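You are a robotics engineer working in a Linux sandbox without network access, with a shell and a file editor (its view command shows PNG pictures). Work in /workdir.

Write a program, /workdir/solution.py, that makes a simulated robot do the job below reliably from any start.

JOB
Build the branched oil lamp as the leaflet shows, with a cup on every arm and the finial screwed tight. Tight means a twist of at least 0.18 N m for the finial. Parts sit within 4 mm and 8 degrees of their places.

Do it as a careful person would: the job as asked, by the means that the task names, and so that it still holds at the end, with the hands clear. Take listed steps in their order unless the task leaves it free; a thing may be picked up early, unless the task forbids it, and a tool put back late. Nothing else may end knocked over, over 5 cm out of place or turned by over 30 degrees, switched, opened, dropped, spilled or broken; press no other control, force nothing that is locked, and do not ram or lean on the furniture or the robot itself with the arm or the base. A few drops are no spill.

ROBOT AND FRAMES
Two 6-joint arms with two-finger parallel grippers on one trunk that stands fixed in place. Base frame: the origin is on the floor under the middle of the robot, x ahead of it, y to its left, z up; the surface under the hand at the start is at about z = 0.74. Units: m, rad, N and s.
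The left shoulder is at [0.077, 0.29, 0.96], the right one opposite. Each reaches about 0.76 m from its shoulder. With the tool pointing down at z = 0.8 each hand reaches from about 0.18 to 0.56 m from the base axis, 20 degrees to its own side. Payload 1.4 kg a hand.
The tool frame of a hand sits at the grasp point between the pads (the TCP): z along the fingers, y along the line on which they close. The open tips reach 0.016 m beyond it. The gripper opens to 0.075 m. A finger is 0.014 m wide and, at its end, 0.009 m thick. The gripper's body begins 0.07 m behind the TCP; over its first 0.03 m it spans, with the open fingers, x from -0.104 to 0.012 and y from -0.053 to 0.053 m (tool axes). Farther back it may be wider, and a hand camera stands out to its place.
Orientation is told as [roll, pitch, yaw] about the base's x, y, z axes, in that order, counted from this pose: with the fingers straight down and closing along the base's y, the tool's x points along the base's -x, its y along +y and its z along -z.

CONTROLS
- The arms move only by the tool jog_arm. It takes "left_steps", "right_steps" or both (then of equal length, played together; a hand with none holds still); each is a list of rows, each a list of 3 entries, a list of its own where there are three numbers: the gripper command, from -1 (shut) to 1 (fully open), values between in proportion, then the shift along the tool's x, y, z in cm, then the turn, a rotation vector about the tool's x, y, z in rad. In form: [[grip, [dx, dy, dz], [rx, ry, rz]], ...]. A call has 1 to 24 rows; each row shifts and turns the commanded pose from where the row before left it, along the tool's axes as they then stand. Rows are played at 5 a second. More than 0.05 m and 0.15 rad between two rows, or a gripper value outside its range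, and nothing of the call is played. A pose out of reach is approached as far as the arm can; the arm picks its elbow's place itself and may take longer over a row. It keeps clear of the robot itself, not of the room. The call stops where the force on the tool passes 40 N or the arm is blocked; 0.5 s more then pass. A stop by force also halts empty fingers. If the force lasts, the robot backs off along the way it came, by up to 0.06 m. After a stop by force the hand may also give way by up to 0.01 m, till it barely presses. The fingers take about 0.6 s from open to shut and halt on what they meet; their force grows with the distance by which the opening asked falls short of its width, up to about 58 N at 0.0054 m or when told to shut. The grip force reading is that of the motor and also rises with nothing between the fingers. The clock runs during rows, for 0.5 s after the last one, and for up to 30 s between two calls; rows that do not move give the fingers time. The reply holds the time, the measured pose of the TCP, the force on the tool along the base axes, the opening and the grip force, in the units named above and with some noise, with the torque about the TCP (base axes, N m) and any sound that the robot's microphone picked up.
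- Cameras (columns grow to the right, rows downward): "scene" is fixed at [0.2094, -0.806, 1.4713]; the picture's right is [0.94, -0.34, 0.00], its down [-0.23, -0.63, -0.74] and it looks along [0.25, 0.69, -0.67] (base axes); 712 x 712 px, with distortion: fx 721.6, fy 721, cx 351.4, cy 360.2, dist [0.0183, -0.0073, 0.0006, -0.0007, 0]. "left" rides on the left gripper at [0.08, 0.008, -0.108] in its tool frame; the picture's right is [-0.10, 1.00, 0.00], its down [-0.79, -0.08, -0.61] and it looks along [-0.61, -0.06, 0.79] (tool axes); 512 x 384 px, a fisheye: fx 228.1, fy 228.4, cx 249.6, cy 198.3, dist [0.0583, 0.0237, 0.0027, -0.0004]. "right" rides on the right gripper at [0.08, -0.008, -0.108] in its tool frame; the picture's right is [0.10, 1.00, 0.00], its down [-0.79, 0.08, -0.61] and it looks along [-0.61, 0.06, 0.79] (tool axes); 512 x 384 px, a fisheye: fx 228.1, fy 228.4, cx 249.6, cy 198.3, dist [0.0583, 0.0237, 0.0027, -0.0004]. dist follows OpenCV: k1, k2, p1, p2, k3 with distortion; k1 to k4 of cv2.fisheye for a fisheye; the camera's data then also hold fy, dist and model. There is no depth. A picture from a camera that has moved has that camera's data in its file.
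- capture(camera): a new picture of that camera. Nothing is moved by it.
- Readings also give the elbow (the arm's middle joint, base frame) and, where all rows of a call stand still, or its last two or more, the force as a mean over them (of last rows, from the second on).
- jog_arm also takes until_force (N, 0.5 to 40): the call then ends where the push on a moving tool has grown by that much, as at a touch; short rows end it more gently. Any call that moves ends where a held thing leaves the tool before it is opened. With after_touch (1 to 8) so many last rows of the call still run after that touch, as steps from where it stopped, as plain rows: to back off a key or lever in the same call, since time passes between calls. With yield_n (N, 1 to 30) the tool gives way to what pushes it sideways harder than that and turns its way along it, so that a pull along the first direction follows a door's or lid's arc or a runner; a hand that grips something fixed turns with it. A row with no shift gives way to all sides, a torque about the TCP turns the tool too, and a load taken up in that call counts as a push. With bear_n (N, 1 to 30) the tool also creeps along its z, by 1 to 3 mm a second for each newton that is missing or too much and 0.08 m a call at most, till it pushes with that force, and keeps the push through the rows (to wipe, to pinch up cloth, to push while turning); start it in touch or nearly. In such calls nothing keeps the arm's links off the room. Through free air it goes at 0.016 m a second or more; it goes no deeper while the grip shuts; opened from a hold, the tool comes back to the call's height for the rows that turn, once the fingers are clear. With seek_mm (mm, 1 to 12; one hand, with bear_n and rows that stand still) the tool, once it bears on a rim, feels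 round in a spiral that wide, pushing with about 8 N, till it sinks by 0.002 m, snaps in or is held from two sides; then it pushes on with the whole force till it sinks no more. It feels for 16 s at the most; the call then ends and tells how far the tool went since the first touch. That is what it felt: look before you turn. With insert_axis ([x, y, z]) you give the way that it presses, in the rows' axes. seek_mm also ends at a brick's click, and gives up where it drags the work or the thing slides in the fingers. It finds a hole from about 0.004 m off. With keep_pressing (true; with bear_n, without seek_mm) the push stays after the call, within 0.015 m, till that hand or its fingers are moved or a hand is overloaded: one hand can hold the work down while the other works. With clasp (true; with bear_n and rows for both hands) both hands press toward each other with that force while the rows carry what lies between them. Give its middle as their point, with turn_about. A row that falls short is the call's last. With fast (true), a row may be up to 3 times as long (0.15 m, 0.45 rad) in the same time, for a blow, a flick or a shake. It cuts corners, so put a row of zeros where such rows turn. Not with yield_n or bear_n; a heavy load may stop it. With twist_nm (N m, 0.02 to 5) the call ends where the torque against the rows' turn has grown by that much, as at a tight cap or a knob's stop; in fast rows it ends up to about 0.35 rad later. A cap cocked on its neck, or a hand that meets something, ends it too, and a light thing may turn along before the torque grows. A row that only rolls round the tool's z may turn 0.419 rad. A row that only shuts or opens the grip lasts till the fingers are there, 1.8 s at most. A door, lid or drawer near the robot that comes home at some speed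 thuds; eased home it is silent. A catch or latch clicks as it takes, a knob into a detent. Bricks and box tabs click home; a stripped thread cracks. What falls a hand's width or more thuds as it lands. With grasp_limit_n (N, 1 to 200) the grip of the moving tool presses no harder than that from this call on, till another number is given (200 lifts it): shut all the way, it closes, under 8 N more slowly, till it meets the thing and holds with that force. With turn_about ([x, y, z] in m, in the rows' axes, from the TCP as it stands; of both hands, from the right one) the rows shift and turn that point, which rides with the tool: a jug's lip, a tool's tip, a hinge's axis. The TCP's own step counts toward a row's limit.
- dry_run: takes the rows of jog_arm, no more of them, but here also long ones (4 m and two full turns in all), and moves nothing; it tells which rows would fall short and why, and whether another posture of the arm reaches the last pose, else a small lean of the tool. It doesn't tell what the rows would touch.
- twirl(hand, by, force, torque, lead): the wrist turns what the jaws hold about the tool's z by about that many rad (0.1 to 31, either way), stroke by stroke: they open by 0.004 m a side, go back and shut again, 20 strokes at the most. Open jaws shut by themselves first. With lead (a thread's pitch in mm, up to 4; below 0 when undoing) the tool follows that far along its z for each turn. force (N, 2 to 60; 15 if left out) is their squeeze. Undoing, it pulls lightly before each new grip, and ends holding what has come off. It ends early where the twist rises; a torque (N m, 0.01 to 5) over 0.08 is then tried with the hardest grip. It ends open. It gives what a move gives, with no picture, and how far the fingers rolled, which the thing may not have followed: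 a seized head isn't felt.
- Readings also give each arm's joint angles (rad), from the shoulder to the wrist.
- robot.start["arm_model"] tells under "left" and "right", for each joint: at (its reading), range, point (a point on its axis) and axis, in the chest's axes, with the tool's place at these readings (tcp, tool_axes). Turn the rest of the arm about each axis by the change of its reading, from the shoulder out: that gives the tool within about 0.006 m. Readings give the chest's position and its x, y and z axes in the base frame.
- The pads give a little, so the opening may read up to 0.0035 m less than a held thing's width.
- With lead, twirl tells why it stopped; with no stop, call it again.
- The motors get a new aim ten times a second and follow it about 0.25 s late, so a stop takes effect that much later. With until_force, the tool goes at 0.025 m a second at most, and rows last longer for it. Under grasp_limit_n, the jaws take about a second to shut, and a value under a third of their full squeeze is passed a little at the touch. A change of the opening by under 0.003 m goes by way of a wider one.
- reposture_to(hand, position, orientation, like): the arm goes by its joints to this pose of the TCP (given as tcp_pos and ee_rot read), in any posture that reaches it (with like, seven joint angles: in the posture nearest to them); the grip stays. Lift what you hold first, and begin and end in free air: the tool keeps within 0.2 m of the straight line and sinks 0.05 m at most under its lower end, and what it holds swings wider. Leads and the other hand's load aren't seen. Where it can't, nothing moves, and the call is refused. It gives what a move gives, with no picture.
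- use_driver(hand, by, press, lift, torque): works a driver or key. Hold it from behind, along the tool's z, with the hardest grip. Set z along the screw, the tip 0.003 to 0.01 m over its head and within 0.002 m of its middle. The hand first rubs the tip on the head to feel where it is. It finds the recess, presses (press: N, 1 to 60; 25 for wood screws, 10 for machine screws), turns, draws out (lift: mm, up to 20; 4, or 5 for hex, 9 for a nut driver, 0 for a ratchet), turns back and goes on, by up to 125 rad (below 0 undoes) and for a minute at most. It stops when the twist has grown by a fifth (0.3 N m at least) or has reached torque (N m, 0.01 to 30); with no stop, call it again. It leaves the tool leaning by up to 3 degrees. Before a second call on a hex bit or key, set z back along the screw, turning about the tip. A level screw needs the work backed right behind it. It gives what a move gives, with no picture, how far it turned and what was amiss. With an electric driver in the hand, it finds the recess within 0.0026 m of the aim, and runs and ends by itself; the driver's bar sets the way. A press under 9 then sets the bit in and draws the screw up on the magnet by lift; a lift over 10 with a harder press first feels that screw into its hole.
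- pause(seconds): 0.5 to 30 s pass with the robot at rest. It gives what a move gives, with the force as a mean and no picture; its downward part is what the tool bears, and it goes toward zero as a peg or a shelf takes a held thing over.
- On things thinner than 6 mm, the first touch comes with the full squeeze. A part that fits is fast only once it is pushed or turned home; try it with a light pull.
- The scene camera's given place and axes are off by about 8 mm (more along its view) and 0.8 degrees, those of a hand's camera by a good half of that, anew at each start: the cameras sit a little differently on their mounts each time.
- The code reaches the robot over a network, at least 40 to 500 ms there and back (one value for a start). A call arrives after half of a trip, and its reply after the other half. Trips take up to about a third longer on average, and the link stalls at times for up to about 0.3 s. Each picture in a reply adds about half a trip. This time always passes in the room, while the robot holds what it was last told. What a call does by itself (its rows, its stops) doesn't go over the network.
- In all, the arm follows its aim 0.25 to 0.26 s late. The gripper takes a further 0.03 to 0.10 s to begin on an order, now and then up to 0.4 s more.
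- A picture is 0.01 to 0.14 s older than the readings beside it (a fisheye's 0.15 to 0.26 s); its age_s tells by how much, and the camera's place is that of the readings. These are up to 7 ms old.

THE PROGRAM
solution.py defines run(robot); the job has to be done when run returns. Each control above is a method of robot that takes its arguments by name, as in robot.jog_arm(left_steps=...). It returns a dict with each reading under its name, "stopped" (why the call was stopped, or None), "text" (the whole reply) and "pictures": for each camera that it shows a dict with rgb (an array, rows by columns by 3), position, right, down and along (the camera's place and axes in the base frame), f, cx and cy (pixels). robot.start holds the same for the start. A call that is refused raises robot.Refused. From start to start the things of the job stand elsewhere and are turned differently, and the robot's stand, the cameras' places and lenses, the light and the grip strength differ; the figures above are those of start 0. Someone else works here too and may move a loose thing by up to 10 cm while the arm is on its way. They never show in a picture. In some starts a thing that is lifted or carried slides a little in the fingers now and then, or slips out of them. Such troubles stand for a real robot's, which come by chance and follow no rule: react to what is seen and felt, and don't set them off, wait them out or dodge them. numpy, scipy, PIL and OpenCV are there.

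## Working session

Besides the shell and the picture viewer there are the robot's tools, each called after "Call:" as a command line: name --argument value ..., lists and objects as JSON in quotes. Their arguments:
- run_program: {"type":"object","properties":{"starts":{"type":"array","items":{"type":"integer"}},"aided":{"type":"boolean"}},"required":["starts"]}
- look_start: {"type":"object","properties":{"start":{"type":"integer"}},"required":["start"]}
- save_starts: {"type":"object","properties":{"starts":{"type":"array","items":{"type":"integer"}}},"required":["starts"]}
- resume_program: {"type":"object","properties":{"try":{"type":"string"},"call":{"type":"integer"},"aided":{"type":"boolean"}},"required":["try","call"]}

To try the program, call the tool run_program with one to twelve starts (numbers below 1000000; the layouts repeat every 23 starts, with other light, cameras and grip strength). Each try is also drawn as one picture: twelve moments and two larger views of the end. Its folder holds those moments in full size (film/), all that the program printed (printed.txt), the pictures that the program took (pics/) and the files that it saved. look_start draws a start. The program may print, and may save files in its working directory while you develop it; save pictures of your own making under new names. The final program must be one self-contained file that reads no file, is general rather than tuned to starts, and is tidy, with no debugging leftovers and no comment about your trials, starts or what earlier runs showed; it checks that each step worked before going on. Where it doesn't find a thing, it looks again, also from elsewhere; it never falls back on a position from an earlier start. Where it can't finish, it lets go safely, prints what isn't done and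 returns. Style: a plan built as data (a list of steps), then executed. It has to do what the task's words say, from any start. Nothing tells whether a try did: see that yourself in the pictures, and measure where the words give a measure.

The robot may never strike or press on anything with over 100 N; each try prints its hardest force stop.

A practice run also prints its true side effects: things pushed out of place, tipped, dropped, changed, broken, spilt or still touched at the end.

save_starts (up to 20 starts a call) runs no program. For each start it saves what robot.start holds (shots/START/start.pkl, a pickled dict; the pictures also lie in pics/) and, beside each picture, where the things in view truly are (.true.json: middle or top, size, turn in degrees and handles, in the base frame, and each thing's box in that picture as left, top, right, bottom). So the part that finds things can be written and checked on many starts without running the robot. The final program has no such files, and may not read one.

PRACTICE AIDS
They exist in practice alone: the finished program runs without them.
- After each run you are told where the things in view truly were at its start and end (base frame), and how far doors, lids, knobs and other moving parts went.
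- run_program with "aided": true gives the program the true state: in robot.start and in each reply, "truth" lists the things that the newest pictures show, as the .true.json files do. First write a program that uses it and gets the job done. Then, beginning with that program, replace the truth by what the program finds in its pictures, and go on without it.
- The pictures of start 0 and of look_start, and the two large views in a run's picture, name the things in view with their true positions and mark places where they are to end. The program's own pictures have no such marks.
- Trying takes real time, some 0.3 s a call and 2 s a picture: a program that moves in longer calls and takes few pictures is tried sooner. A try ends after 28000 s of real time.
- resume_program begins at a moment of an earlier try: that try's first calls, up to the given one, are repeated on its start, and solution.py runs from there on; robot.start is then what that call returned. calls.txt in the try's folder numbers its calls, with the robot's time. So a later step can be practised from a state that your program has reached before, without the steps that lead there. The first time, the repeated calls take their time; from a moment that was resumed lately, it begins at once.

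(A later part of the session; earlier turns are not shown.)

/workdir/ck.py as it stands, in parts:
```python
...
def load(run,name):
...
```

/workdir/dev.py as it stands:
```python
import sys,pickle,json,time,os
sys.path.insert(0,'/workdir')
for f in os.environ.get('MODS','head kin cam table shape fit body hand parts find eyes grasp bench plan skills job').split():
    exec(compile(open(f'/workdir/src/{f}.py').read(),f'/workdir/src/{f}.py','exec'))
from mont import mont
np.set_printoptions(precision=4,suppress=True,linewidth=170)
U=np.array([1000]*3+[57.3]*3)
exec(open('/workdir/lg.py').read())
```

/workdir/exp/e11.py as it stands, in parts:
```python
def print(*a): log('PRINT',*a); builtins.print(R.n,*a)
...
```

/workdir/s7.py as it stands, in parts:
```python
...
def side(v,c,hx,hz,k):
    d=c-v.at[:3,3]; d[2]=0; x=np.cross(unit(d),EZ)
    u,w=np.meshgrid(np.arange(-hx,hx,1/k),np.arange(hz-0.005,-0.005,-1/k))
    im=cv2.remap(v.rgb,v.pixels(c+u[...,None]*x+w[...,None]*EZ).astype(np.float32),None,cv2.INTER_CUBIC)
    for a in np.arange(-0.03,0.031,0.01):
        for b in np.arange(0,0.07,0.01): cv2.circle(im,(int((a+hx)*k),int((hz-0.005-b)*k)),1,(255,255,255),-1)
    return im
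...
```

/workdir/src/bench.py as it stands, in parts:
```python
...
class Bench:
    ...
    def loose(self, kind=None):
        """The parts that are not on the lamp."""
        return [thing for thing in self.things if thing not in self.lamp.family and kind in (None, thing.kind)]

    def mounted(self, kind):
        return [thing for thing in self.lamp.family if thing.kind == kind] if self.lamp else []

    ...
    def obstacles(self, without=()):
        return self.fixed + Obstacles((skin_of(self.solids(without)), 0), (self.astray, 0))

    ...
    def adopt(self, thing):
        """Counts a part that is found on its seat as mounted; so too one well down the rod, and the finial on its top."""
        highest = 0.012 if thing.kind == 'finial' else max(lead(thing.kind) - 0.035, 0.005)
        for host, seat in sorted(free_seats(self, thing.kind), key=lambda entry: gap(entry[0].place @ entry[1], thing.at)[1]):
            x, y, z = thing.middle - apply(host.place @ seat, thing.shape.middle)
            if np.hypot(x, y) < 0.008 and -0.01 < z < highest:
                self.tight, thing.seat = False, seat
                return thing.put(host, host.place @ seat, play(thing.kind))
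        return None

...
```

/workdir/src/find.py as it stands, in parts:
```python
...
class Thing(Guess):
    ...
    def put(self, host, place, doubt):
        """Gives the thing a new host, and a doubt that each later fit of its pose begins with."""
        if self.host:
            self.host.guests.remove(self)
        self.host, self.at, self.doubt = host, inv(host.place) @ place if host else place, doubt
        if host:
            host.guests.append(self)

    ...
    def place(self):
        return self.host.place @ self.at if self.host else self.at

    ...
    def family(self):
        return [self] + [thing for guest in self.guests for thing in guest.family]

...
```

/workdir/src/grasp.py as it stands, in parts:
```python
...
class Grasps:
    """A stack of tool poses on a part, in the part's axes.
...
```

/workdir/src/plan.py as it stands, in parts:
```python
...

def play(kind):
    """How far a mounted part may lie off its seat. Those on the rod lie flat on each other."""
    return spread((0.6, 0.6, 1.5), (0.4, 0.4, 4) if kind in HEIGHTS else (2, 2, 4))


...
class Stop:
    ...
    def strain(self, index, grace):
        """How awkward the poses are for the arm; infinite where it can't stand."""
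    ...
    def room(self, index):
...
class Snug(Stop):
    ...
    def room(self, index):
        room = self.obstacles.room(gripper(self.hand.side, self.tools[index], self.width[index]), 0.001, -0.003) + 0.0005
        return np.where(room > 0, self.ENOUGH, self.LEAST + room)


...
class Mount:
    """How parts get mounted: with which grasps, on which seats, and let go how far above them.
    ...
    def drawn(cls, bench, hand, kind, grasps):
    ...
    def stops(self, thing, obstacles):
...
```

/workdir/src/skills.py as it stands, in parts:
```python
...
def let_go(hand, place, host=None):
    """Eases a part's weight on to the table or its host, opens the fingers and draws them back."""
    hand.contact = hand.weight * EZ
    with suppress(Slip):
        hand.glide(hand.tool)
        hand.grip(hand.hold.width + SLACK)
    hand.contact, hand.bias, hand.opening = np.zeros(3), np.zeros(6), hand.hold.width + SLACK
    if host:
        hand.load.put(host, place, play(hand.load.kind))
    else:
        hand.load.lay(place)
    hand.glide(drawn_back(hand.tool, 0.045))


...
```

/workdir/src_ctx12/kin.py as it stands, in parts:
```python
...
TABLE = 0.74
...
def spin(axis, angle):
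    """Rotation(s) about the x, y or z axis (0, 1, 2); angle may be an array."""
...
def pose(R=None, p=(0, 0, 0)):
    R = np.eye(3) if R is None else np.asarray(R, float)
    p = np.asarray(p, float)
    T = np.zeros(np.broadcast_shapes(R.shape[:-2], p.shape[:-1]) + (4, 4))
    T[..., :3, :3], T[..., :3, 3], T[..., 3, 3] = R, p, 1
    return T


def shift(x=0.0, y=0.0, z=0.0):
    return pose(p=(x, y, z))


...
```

```bash
cd /workdir; cat src/hand.py; cat exp/dbg.py; cat exp/e11.py; cat mockall.sh
```

```text
# ---------------------------------------------------------------- moving a hand

class Trouble(Exception):
    """A step did not work out."""


class Slip(Trouble):
    """A part has slipped out of the fingers."""

    def __init__(self, thing):
        super().__init__(f'the {thing.kind} slipped out of the fingers')
        self.thing = thing


class Hand:
    """One arm with its gripper and camera: its readings, its command, and its ways of moving."""
    OPEN = 0.075
    LEVER = np.array([0.4, 0.45, 0.35, 0.28, 0.2, 0.12])      # how far the hand moves for a turn of each joint
    FRICTION = np.radians([0.14, 0.45, -0.35, 0.32, 0.14, -0.17])     # how far each joint may stick off its aim
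    STIFFNESS = np.array([80, 80, 80, 10, 10, 10])                    # N m per rad
    SHAKE = np.r_[np.linspace(2, 0.4, 14) * (-1) ** np.arange(14), 0]     # a dying shake brings the joints to their aims

    def __init__(self, robot, side):
        self.robot, self.side, self.linkage = robot, side, Linkage(side)
        self.offset, self.opening, self.guests, self.hold, self.other = np.eye(4), self.OPEN, [], None, None
        self.lens, self.view, self.rng = Lens(robot.start['pictures'][side]), None, np.random.default_rng(0)
        self.sure, self.reply, self.contact, self.bias = True, robot.start, np.zeros(3), np.zeros(6)
        self.note(robot.start)
        self.command = self.reading

    def note(self, reply):
        turn = Rotation.from_euler('xyz', reply[self.side + '_ee_rot']).as_matrix()
        self.reading = pose(turn @ DOWN, reply[self.side + '_tcp_pos'])
        self.q, self.width = inverse(self.side, self.reading)[0], reply[self.side + '_width']
        self.force = np.array(reply.get(self.side + '_mean force', reply[self.side + '_contact_force']), float)
        self.torque = np.array(reply[self.side + '_torque'], float)

    def call(self, control, **arguments):
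        self.reply = getattr(self.robot, control)(**arguments)
        self.note(self.reply)
        self.other.note(self.reply)

    @property
    def tool(self):
        """Where the tool truly is."""
        return self.offset @ self.linkage.tool(self.q)

    def joints(self, tool):
        return self.linkage.joints(inv(self.offset) @ tool)

    def rough_joints(self, tool):
        """Joint angles without the small bends, and their room: quick for many poses."""
        q, room = inverse(self.side, inv(self.linkage.base(self.linkage.numbers)) @ tool)
        q = q - self.linkage.numbers[:6]
        return q, np.minimum(room, np.minimum(q - Q_LOW, Q_HIGH - q).min(-1))

    def solids(self, q=None, width=None, seen=False):
        """The solids of the gripper, and then those of the limbs."""
        frames = [self.offset @ f for f in self.linkage.frames(self.q if q is None else q)]
        return (gripper(self.side, frames[5], self.width if width is None else width, seen)
                + [(shape, frames[k]) for k, shape in LIMBS])

    @property
    def place(self):
        """Where the camera truly is."""
        return self.tool @ self.linkage.mount

    @property
    def chain(self):
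        return [(self.view, False)]

    def trust(self, view):
        """Corrects the hand's place by that of its newest picture."""
        self.offset = view.at @ inv(self.linkage.tool(view.q) @ self.linkage.mount)

    @property
    def load(self):
        return self.guests[0] if self.guests else None

    @property
    def weight(self):
        return sum(WEIGHTS[thing.kind] for load in self.guests for thing in load.family)

    @property
    def grasp(self):
        """The tool's pose on what it holds."""
        return inv(self.linkage.mount @ self.load.at)

    def bulk(self, q=None, width=None):
        """The solids of the arm and of what it holds."""
        solids, back = self.solids(q, width), inv(self.tool)
        return solids + [(thing.shape, solids[0][1] @ back @ thing.place) for load in self.guests for thing in load.family]

    def room(self, obstacles, q, enough=Obstacles.AMPLE, least=-0.004):
        return np.minimum(obstacles.room(self.bulk(q), enough, least), self.off_trunk(q, self.width, enough, least))

    def off_trunk(self, q, width, enough, least):
        """How much nearer to the trunk the robot would let the gripper come."""
        return KEEP_OUT.room(gripper(self.side, forward(self.side, q), width), enough, least)

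    def play(self, aims, rest=0, **options):
        """Plays commanded poses as rows; tells why they were cut short, if they were."""
        aims = list(aims) + [aims[-1] if len(aims) else self.command] * rest
        grip = float(np.clip(2 * self.opening / self.OPEN - 1, -1, 1))
        for first in range(0, len(aims), 24):
            batch = [self.command] + aims[first:first + 24]
            moves = [untwist(inv(a) @ b) for a, b in zip(batch, batch[1:])]
            rows = [[grip, (100 * m[:3]).tolist(), m[3:].tolist()] for m in moves]
            self.call('jog_arm', **{self.side + '_steps': rows}, **options)
            stop = self.reply['stopped'] or ('out of reach' in self.reply['text'] and 'out of reach')
            self.command = self.reading if stop else batch[-1]
            if stop and self.load and 'left the tool' in stop:
                raise Slip(self.load)
            if stop:
                return stop
        return None

    def braced(self, q):
        """What to ask of the soft joints, so that they come to these angles under the load and the contact that is meant."""
        rates = (forward(self.side, q + 1e-6 * np.eye(6)) - forward(self.side, q))[:, :3, 3] / 1e-6
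        q = q + self.bias - rates @ (self.contact - self.weight * EZ) / self.STIFFNESS
        return np.clip(q, Q_LOW + (0.01, 0.01, 0.35, 0.01, 0.01, 0.01), Q_HIGH - 0.01)

    def aims(self, corners):
        """Commanded poses along straight lines between joint angles, in steps that a row allows."""
        aims, last, corners = [], self.command, [self.braced(q) for q in corners]
        for a, b in zip([inverse(self.side, self.command)[0]] + list(corners), corners):
            n = 1
            while True:
                leg = forward(self.side, a + np.linspace(0, 1, n + 1)[1:, None] * (b - a))
                worst = max(max(d / 0.04, t / 0.14) for d, t in map(gap, [last] + list(leg), leg))
                if worst <= 1:
                    break
                n = max(n + 1, int(n * worst))
            aims, last = aims + list(leg), leg[-1]
        return aims

    def route(self, goal, obstacles, margin=0.012):
        """Joint angles, one after the other, that lead freely to the goal; None if there are none."""
        rng, ends = self.rng, np.array([self.q, goal])
        tools, slack = forward(self.side, ends), np.minimum(self.room(obstacles, ends) - 0.002, margin)
        away = [moved(T, d) for T in tools for d in (0.05 * EZ, 0.12 * EZ, 0.2 * EZ, -0.05 * T[:3, 2], -0.12 * T[:3, 2])]
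        lifted, reach = inverse(self.side, np.array(away))
        drawn = ends[rng.integers(0, 2, 90)] + rng.normal(0, 0.3, (90, 6)) * (1, 0.6, 0.6, 1, 1, 1) - (0, 0.2, 0.2, 0, 0, 0)
        nodes = np.clip(np.vstack([lifted[reach > -0.4], drawn]), Q_LOW + 0.15, Q_HIGH - 0.15)
        nodes[:, 2] = np.maximum(nodes[:, 2], 0.6)
        nodes = np.vstack([ends, nodes])
        cost = np.linalg.norm((nodes[:, None] - nodes) * self.LEVER, axis=-1) + 0.03
        checked = set()
        for attempt in range(150):
            if attempt == 1:
                cramped = 2 + np.nonzero(self.room(obstacles, nodes[2:], margin) < margin)[0]
                cost[cramped], cost[:, cramped] = 0, 0
            before, path = dijkstra(cost, indices=0, return_predecessors=True)[1], [1]
            while path[0] > 0:
                path.insert(0, before[path[0]])
            if path[0] < 0:
                return None
            for a, b in zip(path, path[1:]):
                if (a, b) not in checked:
                    s = steps(cost[a, b], 0.012)
                    q = nodes[a] + s[:, None] * (nodes[b] - nodes[a])
                    need = (slack + 0.2 * np.linalg.norm((q[:, None] - ends) * self.LEVER, axis=-1) - 0.003).min(1)
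                    if (self.room(obstacles, q, margin) < np.minimum(need, margin)).any():
                        cost[a, b] = cost[b, a] = 0
                        break
                    checked.add((a, b))
            else:
                return nodes[path[1:]]
        return None

    def follow(self, tools, shake=False, **options):
        """Leads the tool along true poses, making up for the joints' friction."""
        path, room = self.joints(np.array(tools))
        if room.min() < -0.25:
            return 'out of reach'
        corners, way = [], np.zeros(6)
        for last, q in zip([self.q] + list(path), path):
            way = np.clip(way + (q - last) / 0.002, -1, 1)
            corners.append(q + np.abs(self.FRICTION) * way)
        if shake:
            corners[-1:] = path[-1] + np.outer(self.SHAKE, self.FRICTION)
        return self.play(self.aims(corners), 1, **options)

    def glide(self, tool, pace=0.015, **options):
        """Moves the tool straight to a true pose."""
        start = self.tool
        distance, angle = gap(start, tool)
        n = max(pieces(distance, pace), pieces(angle, 0.1))
        return self.follow([between(start, tool, s) for s in np.arange(1, n + 1) / n], **options)

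    def settle(self, tool, within=0.0012):
        """Glides through free air to a pose, and corrects till the readings agree."""
        bias, pushed = self.bias, np.zeros(3)
        for _ in range(4):
            stop = self.glide(tool, shake=True)
            (distance, angle), short = gap(self.tool, tool), (tool - self.tool)[:3, 3]
            if stop or distance > 0.015 or short @ pushed > 0.0067 ** 2:
                self.bias = bias
                raise Trouble(f'the {self.side} hand was held up')
            gain = np.clip(distance / 0.005, 0.45, 0.85)
            self.bias, pushed = self.bias + gain * (self.joints(tool)[0] - self.q), pushed + gain * short
            if distance < within and angle < 10 * within:
                break

    def travel(self, goal, obstacles, shake=False):
        """Goes through free air to these joint angles; tells whether it got there. If stopped, it backs off."""
        self.offset, self.bias, self.contact = np.eye(4), np.zeros(6), np.zeros(3)
        for _ in range(3):
            route = self.route(goal, obstacles)
            if route is None:
                continue
            way = np.sign(goal - np.vstack([self.q, route])[-2])
            end = goal + np.outer(self.SHAKE, self.FRICTION) if shake else [goal + 0.8 * way * np.abs(self.FRICTION)]
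            trail = [self.command] + self.aims([q for q in route for _ in range(2)] + list(end))
            if not self.play(trail[1:], 1):
                if shake and not self.load:
                    self.command = between(self.command, self.reading, 0.3)
                return True
            came = np.argmin([np.dot(gap(self.reading, aim), (1, 0.2)) for aim in trail])
            self.play(self.aims(inverse(self.side, np.array(trail[:max(came, 1)][:-4:-1]))[0]), 1)
        return False

    def grip(self, opening, **options):
        self.opening = min(opening, self.OPEN)
        return self.play([], 2, **options)


import pickle, time, io, os, sys, traceback, builtins
np.set_printoptions(precision=2,suppress=True,linewidth=170)
U=np.array([1000]*3+[57.3]*3)
class Counting:
    def __init__(s,robot,n=0): s._r,s.n,s.start,s.Refused,s.last=robot,n,robot.start,robot.Refused,robot.start; s.wait=0; s.t=0
    def __getattr__(s,name):
        f=getattr(s._r,name)
        def call(**k):
            t=time.time(); s.n+=1; s.last=f(**k); s.wait+=time.time()-t; s.t=s.last.get('t',s.t)
            if s.last.get('truth'): s.truth=s.last['truth']
            if s.last.get('stopped'): log('   STOP',name,s.last['stopped'][:70])
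            elif 'out of reach' in s.last.get('text',''): log('   SHORT',[l[:200] for l in s.last['text'].split('\n') if 'out of reach' in l])
            snd=[l[:150] for l in s.last.get('text','').split('\n') if 'sound' in l or 'heard' in l or 'microphone' in l]
            if snd: log('   SOUND',snd)
            return s.last
        return call
R=None; LOGF=open('log.txt','w'); T0=time.time()
def log(*a): builtins.print('%d|%.0f'%(R.n,R.t),*a,file=LOGF,flush=True)
def statics():
    d={('shape',k):v for k,v in SHAPES.items()}; d['robot',]=R
    d.update({('class',k):v for k,v in globals().items() if isinstance(v,type) and v.__module__==Thing.__module__})
    return d
def checkpoint(name,obj):
    ids={id(v):k for k,v in statics().items()}
    class P(pickle.Pickler):
        def persistent_id(s,o): return ids.get(id(o))
    for h in obj[0].hands:
        h.reply=None
        if h.view:
            for k in ('clear','shades','brass','evidence'): h.view.__dict__.pop(k,None)
        h.lens._grid=None
    import gzip
    with gzip.open(f'ck_{name}.pkl','wb',1) as f: P(f).dump((R.n,obj))
    log('checkpoint',name,'real %.0f wait %.0f cpu %.0f'%(time.time()-T0,R.wait,time.process_time()))
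def restore(path):
    d=statics()
    class Un(pickle.Unpickler):
        def persistent_load(s,k): return d[k]
    import gzip
    R.n,obj=Un(gzip.open(path,'rb')).load()
    for h in obj[0].hands:
        pass
    return obj
def overlay(s,px=256,half=None):
    T=s.relative(); c=apply(T,s.shape.middle); half=half or min(max(s.shape.radius*1.2,0.03),0.07)
    if s.shape is SHAPES['rod']: c,half=apply(T,np.array([0,0,0.19])),0.04
    if s.focus is not None: c,half=apply(T,s.focus),0.035
    z=unit(c); y=unit(EY-z*(z@EY)); x=np.cross(y,z)
    u,w=np.meshgrid(*[np.linspace(-half,half,px)]*2)
    im=cv2.remap(s.view.rgb,s.view.lens.project(c+u[...,None]*x+w[...,None]*y).astype(np.float32),None,cv2.INTER_CUBIC)
    if s.count:
        d=apply(T,s.shape.edges[s.index,0]); d=d*(np.linalg.norm(c)/(d@z))[:,None]
        for a,b in ((np.c_[d@x,d@y]+half)*(px-1)/2/half).round().astype(int):
            if 0<=a<px and 0<=b<px: im[b,a]=(0,255,0)
    return im
def snap(seen,tag=''):
    ims=[overlay(s) for S in seen.values() for s in S if s.count]
    if ims:
        im=np.hstack(ims[:6]).copy(); cv2.putText(im,f'{R.n} {tag}',(3,14),0,0.45,(0,255,255),1); os.makedirs('ov',exist_ok=True); cv2.imwrite(f'ov/{R.n:04d}{tag}.jpg',im[...,::-1])
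_refit=Bench.refit
def refit(self,things,views,*a,**k):
    before={t:t.place for t in things}; seen=_refit(self,things,views,*a,**k)
    log('  fit',' | '.join('%s %s l=%.2f s=%s'%(t.kind,(np.r_[t.middle-apply(before[t],t.shape.middle),rotvec(t.place[:3,:3]@before[t][:3,:3].T)]*U).round(1),likeness(S),','.join('%.2f/%d'%(s.support,s.count) for s in S)) for t,S in seen.items()),'loc',[int(v.marks is not None) for v in views])
    snap(seen); return seen
Bench.refit=refit
def tool_pose(pitch=0,yaw=0,p=(0,0,0),roll=0):
    return pose(spin(2,np.radians(yaw))@spin(1,-np.radians(pitch))@spin(0,np.radians(roll))@DOWN,p)
def truth(name): return [(t['centre'],t['yaw'],t['tilt']) for t in getattr(R,'truth',[]) if name in t['name']]
def said(r): return [l for l in r['text'].split('\n') if not l.startswith(('left_','right_','chest','truth','t:'))]
MOVES=[]
_play=Hand.play
def play(self,aims,rest=0,**o):
    q0,c0=self.q,inverse(self.side,self.command)[0]; r=_play(self,aims,rest,**o)
    MOVES.append(dict(n=R.n,side=self.side,c0=c0,q0=q0,c=inverse(self.side,self.command)[0],q=self.q,rows=len(aims),rest=rest,o=o,stop=r,load=self.load and self.load.kind,F=self.force))
    if 'bear_n' in o: log('   bear',said(self.reply))
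    return r
Hand.play=play
_settle=Hand.settle; _glide=Hand.glide; SET=[]
def settle(self,tool,*a,**k):
    SET[:]=[0]
    try: _settle(self,tool,*a,**k)
    finally: log('   settle',*SET[1:]); SET[:]=[]
def glide(self,tool,*a,**k):
    r=_glide(self,tool,*a,**k); e=((self.tool[:3,3]-tool[:3,3])*1e3).round(1)
    if SET: SET.append(e)
    else: log('   glide',e,'F',self.force.round(0),'w %.1f'%(self.width*1e3))
    return r
Hand.settle,Hand.glide=settle,glide
VIEWS=[]; _look=Eyes.glance
def look(self,hand):
    v=_look(self,hand); model=hand.linkage.tool(hand.q)@hand.linkage.mount
    v.n=R.n; VIEWS.append(dict(n=R.n,side=hand.side,q=hand.q,load=hand.load and hand.load.kind,model=model,at=v.at,info=v.information,loc=v.marks is not None and len(v.marks[0])))
    os.makedirs('views',exist_ok=True); cv2.imwrite(f'views/{R.n:04d}.png',np.dstack([v.rgb[...,::-1],255-v.hidden.astype(np.uint8)]))
    return v
Eyes.glance=look
GAUGE=[]
def gauge(bench):
    A,B=[],[]
    for t in R.start['truth'] if 'truth' in R.start else []:
        c=np.array(t['centre']); near=[x for x in bench.things if x.standing and x.kind.split()[-1] in t['name'] and np.linalg.norm(x.middle[:2]-c[:2])<0.035]
        if near: A.append(c[:2]); B.append(near[0].middle[:2])
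    if len(A)>3: GAUGE[:]=[cv2.estimateAffinePartial2D(np.array(A),np.array(B),method=cv2.LMEDS)[0]]
def true_off(thing):
    c=[np.r_[GAUGE[0]@np.r_[t['centre'][:2],1],t['centre'][2]] for t in getattr(R,'truth',[]) if GAUGE and thing.kind.split()[-1] in t['name']]
    return min([((thing.middle-p)*1e3).round(1) for p in c],key=lambda d:np.linalg.norm(d[:2]),default=None)
def run(robot):
    global R
    R=Counting(robot)
    try: main(R)
    except Exception: log(traceback.format_exc()); builtins.print('EXC',traceback.format_exc()[-300:])
    pickle.dump(MOVES,open('moves.pkl','wb')); pickle.dump(VIEWS,open('views.pkl','wb'))
    log('end real %.0f wait %.0f cpu %.0f'%(time.time()-T0,R.wait,time.process_time()))
def print(*a): log('PRINT',*a); builtins.print(R.n,*a)
def traced(name):
    f=globals()[name]
    def g(*a,**k):
        t=time.process_time()
        d=[x.side if isinstance(x,Hand) else '%s%s'%(x.kind,(x.middle*1e3).round()) if isinstance(x,Thing) else '%s %s pivot %.2f drop %.3f tilt %.0f'%(x.hand.side,x.kind,x.pivot,x.drop,np.degrees(np.arccos(-x.aim(0)[2,2] if x.hand.load else 1))) if isinstance(x,Mount) else 'grasp pinch %s z %s d %.1f'%((x.pinch*1e3).round(),x.tools[:3,2],x.depth*1e3) if isinstance(x,Grasps) else '' for x in a]
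        if not name.startswith('plan'): log(' >',name,*[x for x in d if x])
        r=f(*a,**k)
        if name.startswith('plan'): log(' ',name,*[x for x in d if x],'cpu %.1f'%(time.process_time()-t),len(r) if isinstance(r,list) else r is not None)
        return r
    globals()[name]=g
for name in 'pick put_down slide hand_over seat plan_direct plan_pass plan_stagings plan_slides'.split(): traced(name)
_search=Bench.search
def search(self,views,low,high):
    old=list(self.things); _search(self,views,low,high)
    log(' search',len(views),'found',[(t.kind,(t.middle*1e3).round().tolist(),round(float(t.likeness),2)) for t in self.things if t not in old][:3],'missing',{k:v for k,v in self.missing().items() if v})
Bench.search=search
import resource
def logged(bench,name,step):
    def g(*a):
        n=R.n; log('==',name)
        try: step(*a)
        except Trouble:
            if R.n>n and len(CK)<7: CK.append(1); checkpoint(str(R.n),(bench,))
            if START in STACK_ONLY and 'finial' in name and bench.mounted('bowl') and not bench.held() and R.n>n+60: raise RuntimeError('finial failed')
            raise
        if R.n>n:
            log('   done real %.0f cpu %.0f rss %d'%(time.time()-T0,time.process_time(),resource.getrusage(resource.RUSAGE_SELF).ru_maxrss//1024))
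            if not CK and step is find_parts: CK.append(1); gauge(bench); checkpoint('boot',(bench,))
            if bench.lamp: log('   true off',[(t.kind,true_off(t)) for t in bench.lamp.family if t.kind=='foot' or t.kind in name])
        if time.time()-T0>LIMIT: raise RuntimeError('time is up')
    return g
CK=[]; SETBACKS=4; LIMIT=4800
START=int(os.getcwd().split('start')[-1].split('/')[0]) if 'start' in os.getcwd() else -1
def main(robot):
    bench=Bench(robot); plan=PLAN
    log('cwd',os.getcwd())
    if START in STACK_ONLY: plan=[p for p in PLAN if 'arm' not in p[0] and 'cup' not in p[0]]
    if START in STACK_ONLY: global SETBACKS; SETBACKS=3
    undone=carry_out(bench,[(n,logged(bench,n,s),a) for n,s,a in plan])
    print('undone',undone[:1],len(undone))
_missing=Bench.find_missing; SWEEPS=[0]
def find_missing(self):
    if any(self.missing().values()): SWEEPS[0]+=1
    if time.time()-T0>LIMIT: raise RuntimeError('time is up')
    _missing(self)
Bench.find_missing=find_missing
#!/bin/bash
cd /workdir; export OMP_NUM_THREADS=1; echo ${@:-$(seq 23 45)} | xargs -n1 -P2 python3 mock.py > v/mock.txt 2>&1; sort v/mock.txt
```

```bash
cd /workdir; cat src/body.py; cat src/parts.py; cat src/eyes.py; cat u19.py; cat mk.sh
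```

```text
# ---------------------------------------------------------------- the robot's own bulk

def finger(sign):
    """One finger, from the pad's plane outward: its slim end, its broad root, and the hull that has to keep clear."""
    levels = ((16, -7, 7, 9), (0, -10, 8, 9), (-24, -32, 9, 15), (-52, -92, 10, 23), (-70, -92, 10, 24), (14, -11, 7, 9))
    rings = np.array([[(x, sign * y, z) for x in (back, front) for y in (0, thick)] for z, back, front, thick in levels])
    return [convex(rings[span].reshape(-1, 3) / 1000, 0.008) for span in (np.s_[:3], np.s_[2:5], np.s_[:])]


def bulky(shape, berth):
    """The shape, marked as one that should keep further from things than a fingertip."""
    shape.berth = berth
    return shape


FINGERS = {sign: finger(sign) for sign in (-1, 1)}
PALM = [bulky(box(*spans, 0.012), 0.002) for spans in (((-104, 12), 106, (-100, -70)), ((-78, -10), 68, (-200, -100)))]
CAMERA = [bulky(box(*spans, 0.012), 0.002) for spans in (((-10, 88), 8, (-122, -114)), ((62, 98), 28, (-127, -92)))]
LIMBS = [(link, bulky(box(*spans, 0.02), 0.008)) for link, spans in (
    (1, (76, 76, (60, 264))), (2, ((-45, 90), 90, (-45, 90))), (2, ((90, 245), 60, (30, 90))), (3, ((-35, 95), 76, (-110, 35))))]
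CORNERS = np.array([(7, 0, 16), (-7, 0, 16), (-92, 0, -52), (-104, 0, -70), (98, 0, -92)]) / 1000
BEAM = box((-100, 168), 860, (785, 858), 0.04)                              # what the shoulders stand on
TRUNK = np.vstack([box((60, 168), 860, (745, 858), 0.01).skin, box((20, 85), 190, (860, 1400), 0.02).skin])
PEDESTALS = np.array([shoulder(side) + z * EZ for side in SIDES for z in np.arange(-0.1, 0.05, 0.01)])


def gripper(side, tool, width, seen=False):
    """The solids of a gripper and their poses, as they are seen or else as they touch; tool may be a stack of poses."""
    camera = tool @ shift(y=0.008 * SIGN[side])
    return ([(shape, tool) for shape in PALM] + [(shape, camera) for shape in CAMERA]
            + [(shape, tool @ pose(p=np.multiply.outer(sign * width / 2, EY)))
               for sign in (-1, 1) for shape in (FINGERS[sign][:2] if seen else FINGERS[sign][2:])])


def skin_of(solids):
    return np.vstack([apply(at, shape.skin) for shape, at in solids] + [np.zeros((0, 3))])


class Obstacles:
    """What an arm has to keep clear of: the table, and clouds of points that each ask for an extra margin."""
    AMPLE = 0.03

    def __init__(self, *clouds, table=True):
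        self.clouds = [(cKDTree(points), extra) for points, extra in clouds if len(points)]
        self.table = table

    def __add__(self, other):
        both = Obstacles(table=self.table or other.table)
        both.clouds = self.clouds + other.clouds
        return both

    def wider(self, margin):
        wider = Obstacles(table=self.table)
        wider.clouds = [(tree, extra + margin) for tree, extra in self.clouds]
        return wider

    def room(self, solids, enough=AMPLE, least=-0.004):
        """The clearance, from the least that matters up to what is enough, for each of a stack of poses of solids."""
        room = np.full(len(solids[0][1]), enough)
        for shape, poses in sorted(solids, key=lambda solid: -solid[0].berth):
            middles = poses[:, :3, :3] @ shape.middle + poses[:, :3, 3]
            if self.table and middles[:, 2].min() - shape.radius < TABLE + enough + 2 * shape.berth:
                room = np.minimum(room, (poses[:, 2, :3] @ shape.skin.T).min(1) + poses[:, 2, 3] - TABLE
                                  + 0.0015 - 2 * shape.berth)
            for tree, extra in self.clouds:
                extra += shape.berth
                reach = shape.radius + enough + extra
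                for k in np.nonzero((tree.query(middles, distance_upper_bound=reach)[0] < reach) & (room > least))[0]:
                    if len(shape.solids) == 1:
                        near = tree.data[tree.query_ball_point(middles[k], reach)]
                        free = shape.depth((near - poses[k, :3, 3]) @ poses[k, :3, :3]).min()
                    else:
                        skin = apply(poses[k], shape.skin[::2])
                        free = tree.query(skin, distance_upper_bound=enough + extra + 0.002)[0].min() - 0.002
                    room[k] = min(room[k], free - extra)
        return room


KEEP_OUT = Obstacles((TRUNK, 0), (PEDESTALS, 0.044), table=False)


# ---------------------------------------------------------------- the parts (mm; each stands on its origin)

SOCKET = 21.0


def arm_bends(reach):
    return np.array([(0, 6.7), (0.326 * reach, 17.3), (0.62 * reach, 7), (reach - 5.5, 7), (reach - 1.6, 8.6),
                     (reach, 12.5), (reach, 21.5)])


def lamp_arm(reach):
    """An arm; its origin is where the block sits on the hub, and x points to the cup."""
    bends, shape = arm_bends(reach), box(7, 7, (-15.7, 0)) + box(11.2, 11.2, (0, 15.1))
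    for a, b in zip(bends, bends[1:]):
        shape += tube(a, b, 3.45)
    seat = turned([(0, 21), (5, 21), (9.4, 22.7), (9.4, 24.5), (2.8, 24.5), (2.8, 32), (0, 32)])
    return (shape + seat.placed(shift(x=reach / 1000))).tidied()


def hub(lobes):
    turns = [pose(spin(2, 2 * np.pi * k / lobes)) for k in range(lobes)]
    lobe = [(26.2, -11.1), (28.2, -10.3), (29.1, -8.2), (29.1, 8.2), (28.2, 10.3), (26.2, 11.1), (11.1, 11.1)]
    corners = np.vstack([lobe[:7 if lobes == 4 else 6] @ T[:2, :2].T for T in turns])
    body = sum((box(58, 22, (0, 18)).placed(T) for T in turns[:lobes // 2]), Shape()).tidied()
    holes = sum((square_hole(SOCKET, 7.7, 18).placed(T) for T in turns), square_hole(0, 8.9, 18))
    return Shape(body.solids, body.skin, prism_edges(corners, 0, 17.7)) + holes


def rod(side=8.0, taper=195.6, neck=201.8, top=217.6):
    square = np.array([(-1, -1), (1, -1), (1, 1), (-1, 1)]) / 2
    cone = np.vstack([np.c_[square * side, [taper] * 4], np.c_[square * 5.8, [neck] * 4]]) / 1000
    thread = turned([(0, neck), (3.7, neck), (3.7, top - 1.2), (2.7, top), (0, top)])
    return (box(side, side, (23, taper)) + convex(cone) + thread).tidied()


SHAPES = {
    'foot': turned([(0, 0), (73, 0), (73, 7.5), (45, 15), (14, 24), (0, 24)], 0.006),
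    'rod': rod(),
    'dish': turned([(0, 0), (47, 0), (58, 6.5), (61.5, 11), (60, 11), (47, 3), (12, 3), (12, 22), (6, 22), (6, 18)], 0.005),
    'short baluster': turned([(0, 0), (12, 0), (12.4, 3.3), (16.7, 9), (17.9, 15), (17, 20), (11.9, 27), (12.3, 30),
                              (6.1, 30), (6.1, 26)]),
    'tall baluster': turned([(0, 0), (12.4, 0), (12.4, 2.7), (9.4, 9), (9.2, 17.5), (13.2, 26), (13.4, 33.3), (9.4, 41.8),
                             (9.2, 51.3), (12.2, 56.4), (12.5, 60), (6.1, 60), (6.1, 56)]),
    'cross hub': hub(4),
    'straight hub': hub(2),
    'long arm': lamp_arm(85),
    'short arm': lamp_arm(48.6),
    'cup': turned([(0, 0), (9.5, 0), (9.2, 1.8), (7.2, 4.5), (7.6, 8.9), (15.4, 12.3), (19.4, 18.2), (20.5, 26.5),
                   (19.6, 27.8), (18, 22), (8, 13), (0, 12)]),
    'bowl': turned([(0, 0), (12.3, 0), (12.3, 2.3), (9.3, 8), (9.7, 15.7), (22.1, 23), (25.8, 28.1), (26.6, 36.8),
                    (25.4, 36.8), (20, 26), (9.5, 24), (9.5, 36.6), (6.2, 36.6), (6.2, 33)]),
    'finial': turned([(0, 0), (10.5, 0), (12.9, 2.4), (13.2, 11.8), (7.8, 16.3), (7.7, 18), (10.5, 23.5), (6.9, 32.9),
                      (1.5, 43), (0, 43)]),
}
WEIGHTS = {'foot': 18, 'rod': 1, 'dish': 3, 'short baluster': 1.6, 'tall baluster': 1.4, 'cross hub': 2.6, 'straight hub': 1.6,
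           'long arm': 0.65, 'short arm': 0.5, 'cup': 0.65, 'bowl': 1.3, 'finial': 1.2}                      # N
COUNTS = {kind: {'long arm': 4, 'short arm': 2, 'cup': 6}.get(kind, 1) for kind in SHAPES if kind != 'rod'}


# ---------------------------------------------------------------- looking

SURVEY = np.radians([[52, -3, 99, 60, 109, 72], [-3, 8, 101, 50, 109, 82], [-20, 10, 95, 56, 103, 105],
                     [28, 9, 88, 57, 85, -11], [24, 7, 92, 51, 69, -79], [10, -9, 112, 37, 60, -103],
                     [-18, 1, 110, 47, 61, -103], [-26, 10, 115, 36, 101, -106], [-53, -3, 116, 64, 73, -59],
                     [-46, 7, 112, 37, 67, -87], [-28, -5, 112, 53, 59, -44], [-36, 8, 119, 29, 71, -28]])
PARKED = np.radians([-50, -10, 100, 65, 90, 0])


class Eyes:
    """Takes pictures with the hands' cameras and tells where they were taken from."""

    def __init__(self, robot, hands):
        self.robot, self.hands, self.map = robot, hands, None

    def capture(self, hand):
        picture = self.robot.capture(camera=hand.side)['pictures'][hand.side]
        view = View(picture, hand.lens, hand.place, hand.side)
        view.q, hand.view = hand.q, view
        own = hand.solids(seen=True)
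        covered = np.zeros(view.hidden.shape, np.uint8)
        for shape, at in own[:2] + own[4:] + hand.other.solids(seen=True):
            X = apply(inv(view.at) @ at, shape.skin)
            X = X[X[:, 2] > 0.15 * np.linalg.norm(X, axis=1)]
            if len(X) > 2:
                cv2.fillConvexPoly(covered, cv2.convexHull(view.lens.project(X).round().astype(np.int32)), 1)
        view.hidden = cv2.dilate(covered, np.ones((7, 7), np.uint8)) > 0
        return view

    def chart(self, views):
        """Makes the table's map from first pictures, and learns from them how the arms truly stand."""
        placed = [max(views[:4], key=lambda v: v.table().sum())]
        self.map = TableMap(placed)
        for lap in range(4):
            before = len(placed)
            for view in views + views:
                if view not in placed and self.map.locate(view, wide=True):
                    self.map.add(view)
                    placed.append(view)
            if len(placed) < 4 or (lap > 1 and len(placed) == before):
                break
            self.map.adjust(placed)
            for hand in self.hands:
                hand.linkage.sightings = [v for v in placed if v.side == hand.side]
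            calibrate([hand.linkage for hand in self.hands if hand.linkage.sightings])
            placed = [v for hand in self.hands for v in hand.linkage.believable()]
            self.map = TableMap(placed)
            for hand in self.hands:
                for view in views:
                    if view.side == hand.side and view not in placed:
                        view.at = hand.linkage.tool(view.q) @ hand.linkage.mount
        if any(len(hand.linkage.sightings) < 5 for hand in self.hands):
            raise Trouble('the pictures of the table do not fit together')
        for view in placed:
            view.information = spread(0.4, 0.08)
        for hand in self.hands:
            hand.linkage.sightings = []
        return placed

    def look(self, hand):
        """A new picture; where the table tells its place, the hand's place is corrected too."""
        view = self.glance(hand)
        if self.map.locate(view):
            hand.trust(view)
        return view

    def glance(self, hand):
        """A new picture from where the joints' readings put the camera."""
        view = self.capture(hand)
        view.information = spread(2, 0.4)
        return view

    def viewpoint(self, hand, target, obstacles, blockers, distance, liking, radius=0.03):
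        """Joint angles from which the hand's camera sees the target freely, from a direction that is liked."""
        rng, n = hand.rng, 20000
        q = rng.uniform(Q_LOW + 0.15, Q_HIGH - 0.15, (n, 6))
        q[:, :3], q[:, 3] = (0, 0, 1.5), rng.uniform(-1.0, 2.1, n)
        heading = np.arctan2(*(target - shoulder(hand.side))[1::-1])
        q[:, 0] = -SIGN[hand.side] * heading + rng.uniform(-0.7, 0.7, n)
        cameras, span = forward(hand.side, q) @ hand.linkage.mount, distance * (1 + 1.1 * rng.random(n) ** 1.5)
        rim, pixels = np.minimum(radius / span * 228, 70), rng.uniform((-230, -190), (230, 20), (n, 2))
        framed = (np.linalg.norm(pixels, axis=1) < 255 - rim) & (np.abs(pixels[:, 1] + 85) < 105 - rim)
        framed &= (pixels[:, 1] < -35 - rim) | (np.abs(pixels[:, 0]) > 85 + rim)
        toward = -np.einsum('nij,nj->ni', cameras[:, :3, :3], hand.lens.rays(pixels + (253, 195)))
        cameras[:, :3, 3] = target + span[:, None] * toward
        q, reach = hand.linkage.joints(cameras @ inv(hand.linkage.mount))
        cost = np.log(span / distance) - liking(toward) + 0.5 * np.linalg.norm((q - hand.q) * hand.LEVER, axis=1)
        order = np.nonzero(framed & (reach > 0.12) & (cameras[:, 2, 3] > TABLE + 0.035))[0]
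        probes = target + np.vstack([np.zeros(3), 0.25 * radius * np.eye(3), -0.25 * radius * np.eye(3)[:2]])
        for batch in np.array_split(order[np.argsort(cost[order])], 1 + len(order) // 100):
            for k in batch[hand.room(obstacles, q[batch], 0.015, 0.014) > 0.014]:
                if not any(shape.hides(apply(inv(at), probes), apply(inv(at), cameras[k, :3, 3])).any() for shape, at in blockers):
                    yield q[k]
exec(open('/workdir/ck.py').read())
def whymount(b,hand,t):
    g=Grasps.drawn(t.kind,b.rng,True); m=Mount.drawn(b,hand,t.kind,g); stops=m.stops(t,b.obstacles([t]))
    yaw=np.array([np.degrees(np.arctan2(*(h.place@s)[1::-1,0])) for h,s in zip(m.hosts,m.seats)]).round(-1)
    for y in np.unique(yaw):
        idx=np.nonzero(yaw==y)[0]; out=[len(idx)]
        for s in stops: idx=idx[np.isfinite(s.strain(idx,0)+0*idx)]; out.append(len(idx))
        idx=b.rng.permutation(idx)[:1500]; out.append('|')
        lean=np.degrees(np.arctan2(-g.tools[:,2,0],-g.tools[:,2,2]))
        for s in stops:
            if len(idx): r=s.room(idx); keep=idx[r>Stop.LEAST]; out.append('%d(%.1f)'%(len(keep),r.max()*1e3)); idx=keep
        print(hand.side,y,*out, sorted(set((np.degrees(np.arctan2(g.tools[idx,0,2],-g.tools[idx,2,2]))).round(-1))))
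if __name__=='__main__':
  b,=load('026_start40','1158')
  t=b.loose('short arm')[0]
  for x in b.lamp.family: print(x.kind,(x.place[:3,3]-b.lamp.at[:3,3])*1e3,np.degrees(rotvec(x.place[:3,:3])))
  for hand in b.hands: whymount(b,hand,t)
  P=b.clutter.points; d=np.linalg.norm(P[:,:2]-b.lamp.at[:2,3],axis=1); print((d<0.3).sum(),P[d<0.25][:10], b.lamp.at[:3,3])
#!/bin/bash
cd /workdir; f=""; for m in ${MODS:-head kin cam table shape fit body hand parts find eyes grasp bench plan skills job}; do f="$f src/$m.py"; done; ./build.sh $f "$@"
```

```bash
cd /workdir; cat mock.py; cat ck.py; cat edit.py
```

```text
exec(open('/workdir/dev.py').read())
import traceback, builtins
os.makedirs('runs/mock',exist_ok=True)
class Mock:
    class Refused(Exception): pass
    def __init__(s):
        s.start=pickle.load(open('/workdir/shots/0/start.pkl','rb')); s.r=dict(s.start); s.calls=s.pics=s.rows=0; s.block={k:0 for k in SIDES}; s.bench=None
        s.T={k:pose(Rotation.from_euler('xyz',s.r[k+'_ee_rot']).as_matrix()@DOWN,s.r[k+'_tcp_pos']) for k in SIDES}
    def jog_arm(s,**k):
        s.calls+=1; text=''
        for side in SIDES:
            Q=[]
            for g,d,r in k.get(side+'_steps',[]):
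                assert np.linalg.norm(d)<=5 and np.linalg.norm(r)<=(0.419 if abs(r[0])+abs(r[1])+np.abs(d).sum()<1e-9 else 0.15),(d,r)
                T=s.T[side]@twist(np.r_[np.array(d)/100,r]); s.rows+=1
                q,room=inverse(side,T)
                if min((q-Q_LOW).min(),(Q_HIGH-q).min())<-0.01 or room<-0.3: text='out of reach'; log('   MOCK out of reach',side,np.degrees(q).round()); break
                s.T[side]=T; w=0.0375*(g+1); Q.append(q)
                if w>s.block[side]: s.block[side]=0
                s.r[side+'_width']=max(w,s.block[side])
            s.r[side+'_tcp_pos']=s.T[side][:3,3]; s.r[side+'_ee_rot']=Rotation.from_matrix(s.T[side][:3,:3]@DOWN).as_euler('xyz')
        return dict(s.r,stopped=None,text=text)
def log(*a): builtins.print('%d'%M.calls,*a,file=LOGF,flush=True)
print=log; SETBACKS=2; said=lambda r:''
class S:
    support,count=0.9,100
def look(self,hand):
    M.pics+=1; v=View(M.start['pictures'][hand.side],hand.lens,hand.place,hand.side); v.q=hand.q; hand.view=v; return v
Eyes.look=Eyes.glance=look; Hand.STIFFNESS=Hand.STIFFNESS*1e9
Bench.confirm=lambda self,t,v:True
Bench.refit=lambda self,things,views,*a:{t:[S] for t in things}
Bench.gone=lambda self,v:[]; Bench.brass_at=lambda *a:(1,100)
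def align_lamp(self):
    v=self.look_round(apply(self.lamp.at,0.11*EZ),(-0.7,0.7),0.7,0.19,0.1)
    if len(v)<2: log('   WARN align views',len(v))
Bench.align_lamp=align_lamp
Strokes.twist=property(lambda s:0.4*(s.turned+s.angle>8)); Strokes.holds=lambda s:True
_regrip=Strokes.regrip
def regrip(s,f):
    try: _regrip(s,f)
    except Slip: pass
    M.block[s.hand.side]=0.0264
Strokes.regrip=regrip
def unshape(d): s=Shape(); s.__dict__.update(d); return s
def survey(self):
    B=pickle.load(open(f'ds/{N}_bench.pkl','rb')); C=self.clutter=Clutter.__new__(Clutter); C.__dict__.update(B['clutter'])
    C.top=(unshape(B['top'][0]),B['top'][1]); C.rack=[(unshape(s),a) for s,a in B['rack']]; C.base=np.eye(4); C.screens=C.rack+[(BEAM,C.base)]
    for h in self.hands: self.park(h)
    if not any(k=='foot' for k,_ in B['things']): B['things']+=[(k,a) for k,a,*_ in pickle.load(open(f'ds/{N}_found.pkl','rb')) if k=='foot']
    for k,at in B['things']:
        t=Thing(k,at)
        if k=='foot': self.lamp=t; t.at=pose(spin(2,N*1.0),np.r_[at[:2,3],TABLE]); Thing('rod',t.at).put(t,t.at,spread(0.2,0.1))
        self.things+=t.family
    self.fixed=Obstacles((C.points,0.001),(TRUNK,0)); self.eyes.map=True; self.align_lamp()
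Bench.survey=survey
Bench.search=lambda *a:0
_take=take_hold
def take_hold(hand,thing,grasp,*a):
    M.block[hand.side]=float(grasp.width); _take(hand,thing,grasp,*a)
    if thing.kind!='foot': thing.at=inv(hand.linkage.mount)@twist(hand.rng.normal(0,1,6)*[5e-4,2e-4,7e-4,0.004,0.015,0.004])@hand.linkage.mount@thing.at
def traced(name):
    f=globals()[name]
    def g(*a,**k):
        t=time.process_time(); c=M.calls; r=f(*a,**k)
        d=[x.side if isinstance(x,Hand) else '%s%s'%(x.kind,x.middle[:2].round(2)) if isinstance(x,Thing) else x.hand.side+' pivot %.2f drop %.3f'%(x.pivot,x.drop) if isinstance(x,Mount) else '' for x in a]
        log('  ',name,*[x for x in d if x],'cpu %.1f'%(time.process_time()-t),len(r) if isinstance(r,list) else '' if r is None else bool(r)); STAT[name]=STAT.get(name,0)+1; return r
    globals()[name]=g
for name in os.environ.get('TR','pick put_down slide hand_over seat plan_direct plan_pass plan_stagings plan_slides').split(): traced(name)
_watch=Bench.watch
def watch(self,hand,*a,**k):
    t=time.process_time(); r=_watch(self,hand,*a,**k)
    if r: d=r[0].at[:3,3]-a[0]; log('   VP',hand.side,'span %.2f elev %.0f az %.0f'%(np.linalg.norm(d),np.degrees(np.arcsin(unit(d)[2])),np.degrees(np.arctan2(d[1],d[0]))%360),'cpu %.1f'%(time.process_time()-t))
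    if not r: log('   WARN no viewpoint',hand.side,a[0].round(3)); STAT['noview']=STAT.get('noview',0)+1
    return r
Bench.watch=watch
_follow=Hand.follow
def follow(self,tools,*a,**k):
    if BENCH.lamp and len(tools):
        q=self.joints(np.array(tools))[0]; near=[t for t in BENCH.things if np.linalg.norm(t.middle-self.tool[:3,3])<0.0 or t.host is self]
        r=BENCH.obstacles([x for t in near for x in t.family]+(self.other.guests)).room(self.solids(q))
        if r.min()<-0.001: log('   WARN glide room %.1f'%(r.min()*1e3),self.side,traceback.extract_stack()[-3].name,traceback.extract_stack()[-4].name); STAT['tight']=STAT.get('tight',0)+1
    return _follow(self,tools,*a,**k)
Hand.follow=follow
if __name__=='__main__':
  for N in map(int,sys.argv[1:]):
    LOGF=open(f'runs/mock/{N}.txt','w'); M=Mock(); STAT={}; t0=time.process_time(); BENCH=Bench(M); done='all'
    try:
        name=''
        def logged(n,f):
            def g(*a): log(n); f(*a)
            return g
        un=carry_out(BENCH,[(n,logged(n,f),a) for n,f,a in PLAN])
        if un: done='FAIL ['+un[0]+']'
    except Exception: log(traceback.format_exc()); done='EXC '+name
    builtins.print(N,done,'calls',M.calls,'rows',M.rows,'pics',M.pics,'cpu %.0f'%(time.process_time()-t0),{k:v for k,v in STAT.items() if not k.startswith(('plan','best','seat'))},flush=True)
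exec(open('/workdir/dev.py').read())
import glob
_cwd=os.getcwd(); os.makedirs('/workdir/runs/tmp',exist_ok=True); os.chdir('/workdir/runs/tmp')
exec(open('/workdir/exp/dbg.py').read()); LOGF=sys.stdout
class _R: n=0; t=0; wait=0
R=_R()
def load(run,name):
    d=statics()
    class Un(pickle.Unpickler):
        def persistent_load(s,k): return d[k]
    import gzip
    R.n,obj=Un(gzip.open(glob.glob(f'/workdir/runs/{run}*/ck_{name}.pkl')[0],'rb')).load()
    b=obj[0]; C=b.clutter
    if not hasattr(C,'base'):
        C.base=b.hands[0].linkage.base(b.hands[0].linkage.numbers); C.screens=C.rack+[(BEAM,C.base)]; b.astray=np.zeros((0,3)); b.fixed=Obstacles((C.points,0.001),(apply(C.base,TRUNK),0))
    return obj
def draw(view,things,c,half=0.04,px=500,hide=False):
    c=apply(inv(view.at),c); z=unit(c); y=unit(EY-z*(z@EY)); x=np.cross(y,z)
    u,w=np.meshgrid(*[np.linspace(-half,half,px)]*2)
    im=cv2.remap(view.rgb,view.lens.project(c+u[...,None]*x+w[...,None]*y).astype(np.float32),None,cv2.INTER_CUBIC)
    for (shape,at),col in zip(things,[(0,255,0),(0,255,255),(255,0,255),(255,255,255)]*9):
        T=inv(view.at)@at; eye=inv(T)[:3,3]; e=shape.edges
        facing=np.einsum('nki,ni->nk',e[:,2:],unit(eye-e[:,0])); k=(facing[:,0]*facing[:,1]<0)|(shape.sharp&(facing.min(1)>0.2))
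        d=apply(T,e[k,0]); d=d*(np.linalg.norm(c)/(d@z))[:,None]
        for a,b in ((np.c_[d@x,d@y]+half)*(px-1)/2/half).round().astype(int):
            if 0<=a<px-1 and 0<=b<px-1: im[b:b+2,a:a+2]=col
    return im
def views_of(run,bench,lo,hi,locate=True):
    d=glob.glob(f'/workdir/runs/{run}*')[0]; out=[]
    for e in pickle.load(open(d+'/views.pkl','rb')):
        if lo<=e['n']<=hi:
            im=cv2.imread(f"{d}/views/{e['n']:04d}.png",-1); h=[h for h in bench.hands if h.side==e['side']][0]
            v=View({'rgb':im[...,2::-1].copy()},h.lens,e['at'],e['side']); v.hidden=im[...,3]<255; v.q=e['q']; v.n=e['n']; v.information=spread(2,0.4)
            if locate: bench.eyes.map.locate(v)
            out.append(v)
    return out
def sub(path,old,new,count=1):
    s=open(path).read(); assert old in s,(path,old[:60]); open(path,'w').write(s.replace(old,new,count))
def block(path,start,end,new):
    s=open(path).read(); i=s.index(start); j=s.index(end,i+1) if end else len(s); open(path,'w').write(s[:i]+new+s[j:])
```

```bash
cd /workdir; export OMP_NUM_THREADS=1; sed -i 's/def play(kind)/def looseness(kind)/' src/plan.py; sed -i 's/play(thing.kind)/looseness(thing.kind)/' src/bench.py; sed -i 's/play(hand.load.kind)/looseness(hand.load.kind)/' src/skills.py; grep -n "looseness" src/*.py; cat dev.py build.sh
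cat > u24.py <<'E'
exec(open('/workdir/ck.py').read())
def margins(b,hand,t,n=3000):
    g=Grasps.drawn(t.kind,b.rng,True); m=Mount.drawn(b,hand,t.kind,g); stops=m.stops(t,b.obstacles([t]))
    yaw=np.array([np.degrees(np.arctan2(*(h.place@s)[1::-1,0])) for h,s in zip(m.hosts,m.seats)]).round(-1)
    out=[]
    for y in np.unique(yaw):
        idx=np.nonzero(yaw==y)[0]
        for s in stops: idx=idx[np.isfinite(s.strain(idx,0)+0*idx)]
        n0=len(idx); idx=b.rng.permutation(idx)[:n]; room=np.full(len(idx),0.008)
        for s in stops:
            k=np.nonzero(room>-0.0005)[0]
            if len(k): room[k]=np.minimum(room[k],s.room(idx[k]))
        out.append('%s %4d: best %.1f n>2: %d/%d (%d)'%(hand.side[0],y,room.max()*1e3 if len(room) else -9,(room>0.002).sum(),len(room),n0))
    return out
if __name__=='__main__':
  b,=load('026_start40','1158')
  t=b.loose('short arm')[0]
  for x in b.lamp.family[1:]:
    if hasattr(x,'seat'): x.at=x.seat
  print(b.lamp.at[:3,3],[x.kind for x in b.lamp.family])
  hub=b.mounted('straight hub')[0]
  for g in list(hub.guests): b.things.remove(g); g.put(None,g.place,g.doubt)
  b.things=b.lamp.family+[t]; t.at=shift(0.4,0.4,TABLE+0.02)
  for p in ([0.36,-0.11],[0.38,-0.11],[0.36,-0.09],[0.36,-0.13],[0.34,-0.11]):
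   for yaw in (45,135,33,57,123,147):
    y0=np.arctan2(*hub.at[1::-1,0]); b.lamp.at=pose(spin(2,np.radians(yaw)-y0),np.r_[p,TABLE])
    print(p,yaw,' | '.join(sum([margins(b,h,t,600) for h in b.hands],[])),flush=True)
E
timeout 550 python3 u24.py
```

```text
src/bench.py:117:                return thing.put(host, host.place @ seat, looseness(thing.kind))
src/plan.py:26:def looseness(kind):
src/skills.py:91:        hand.load.put(host, place, looseness(hand.load.kind))
import sys,pickle,json,time,os
sys.path.insert(0,'/workdir')
for f in os.environ.get('MODS','head kin cam table shape fit body hand parts find eyes grasp bench plan skills job').split():
    exec(compile(open(f'/workdir/src/{f}.py').read(),f'/workdir/src/{f}.py','exec'))
from mont import mont
np.set_printoptions(precision=4,suppress=True,linewidth=170)
U=np.array([1000]*3+[57.3]*3)
exec(open('/workdir/lg.py').read())
#!/bin/bash
cd /workdir; cat "$@" > solution.py; python3 -c "import ast;ast.parse(open('/workdir/solution.py').read())"
[ 0.37 -0.12  0.74] ['foot', 'rod', 'dish', 'short baluster', 'cross hub', 'long arm', 'cup', 'long arm', 'cup', 'long arm', 'cup', 'long arm', 'cup', 'tall baluster', 'straight hub']Traceback (most recent call last):
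  File "/workdir/u24.py", line 27, in <module>
    print(p,yaw,' | '.join(sum([margins(b,h,t,600) for h in b.hands],[])),flush=True)
                                ~~~~~~~^^^^^^^^^^^
  File "/workdir/u24.py", line 3, in margins
    g=Grasps.drawn(t.kind,b.rng,True); m=Mount.drawn(b,hand,t.kind,g); stops=m.stops(t,b.obstacles([t]))
                                                                                       ~~~~~~~~~~~^^^^^
  File "/workdir/src/bench.py", line 39, in obstacles
    return self.fixed + Obstacles((skin_of(self.solids(without)), 0), (self.astray, 0))
                                           ~~~~~~~~~~~^^^^^^^^^
  File "/workdir/src/bench.py", line 36, in solids
    return [thing.solid for thing in self.things if thing not in without]
            ^^^^^^^^^^^
  File "/workdir/src/find.py", line 51, in solid
    return self.shape, self.place
                       ^^^^^^^^^^
  File "/workdir/src/find.py", line 35, in place
    return self.host.place @ self.at if self.host else self.at
           ~~~~~~~~~~~~~~~~^~~~~~~~~
ValueError: matmul: Input operand 1 does not have enough dimensions (has 0, gufunc core with signature (n?,k),(k,m?)->(n?,m?) requires 1)
```

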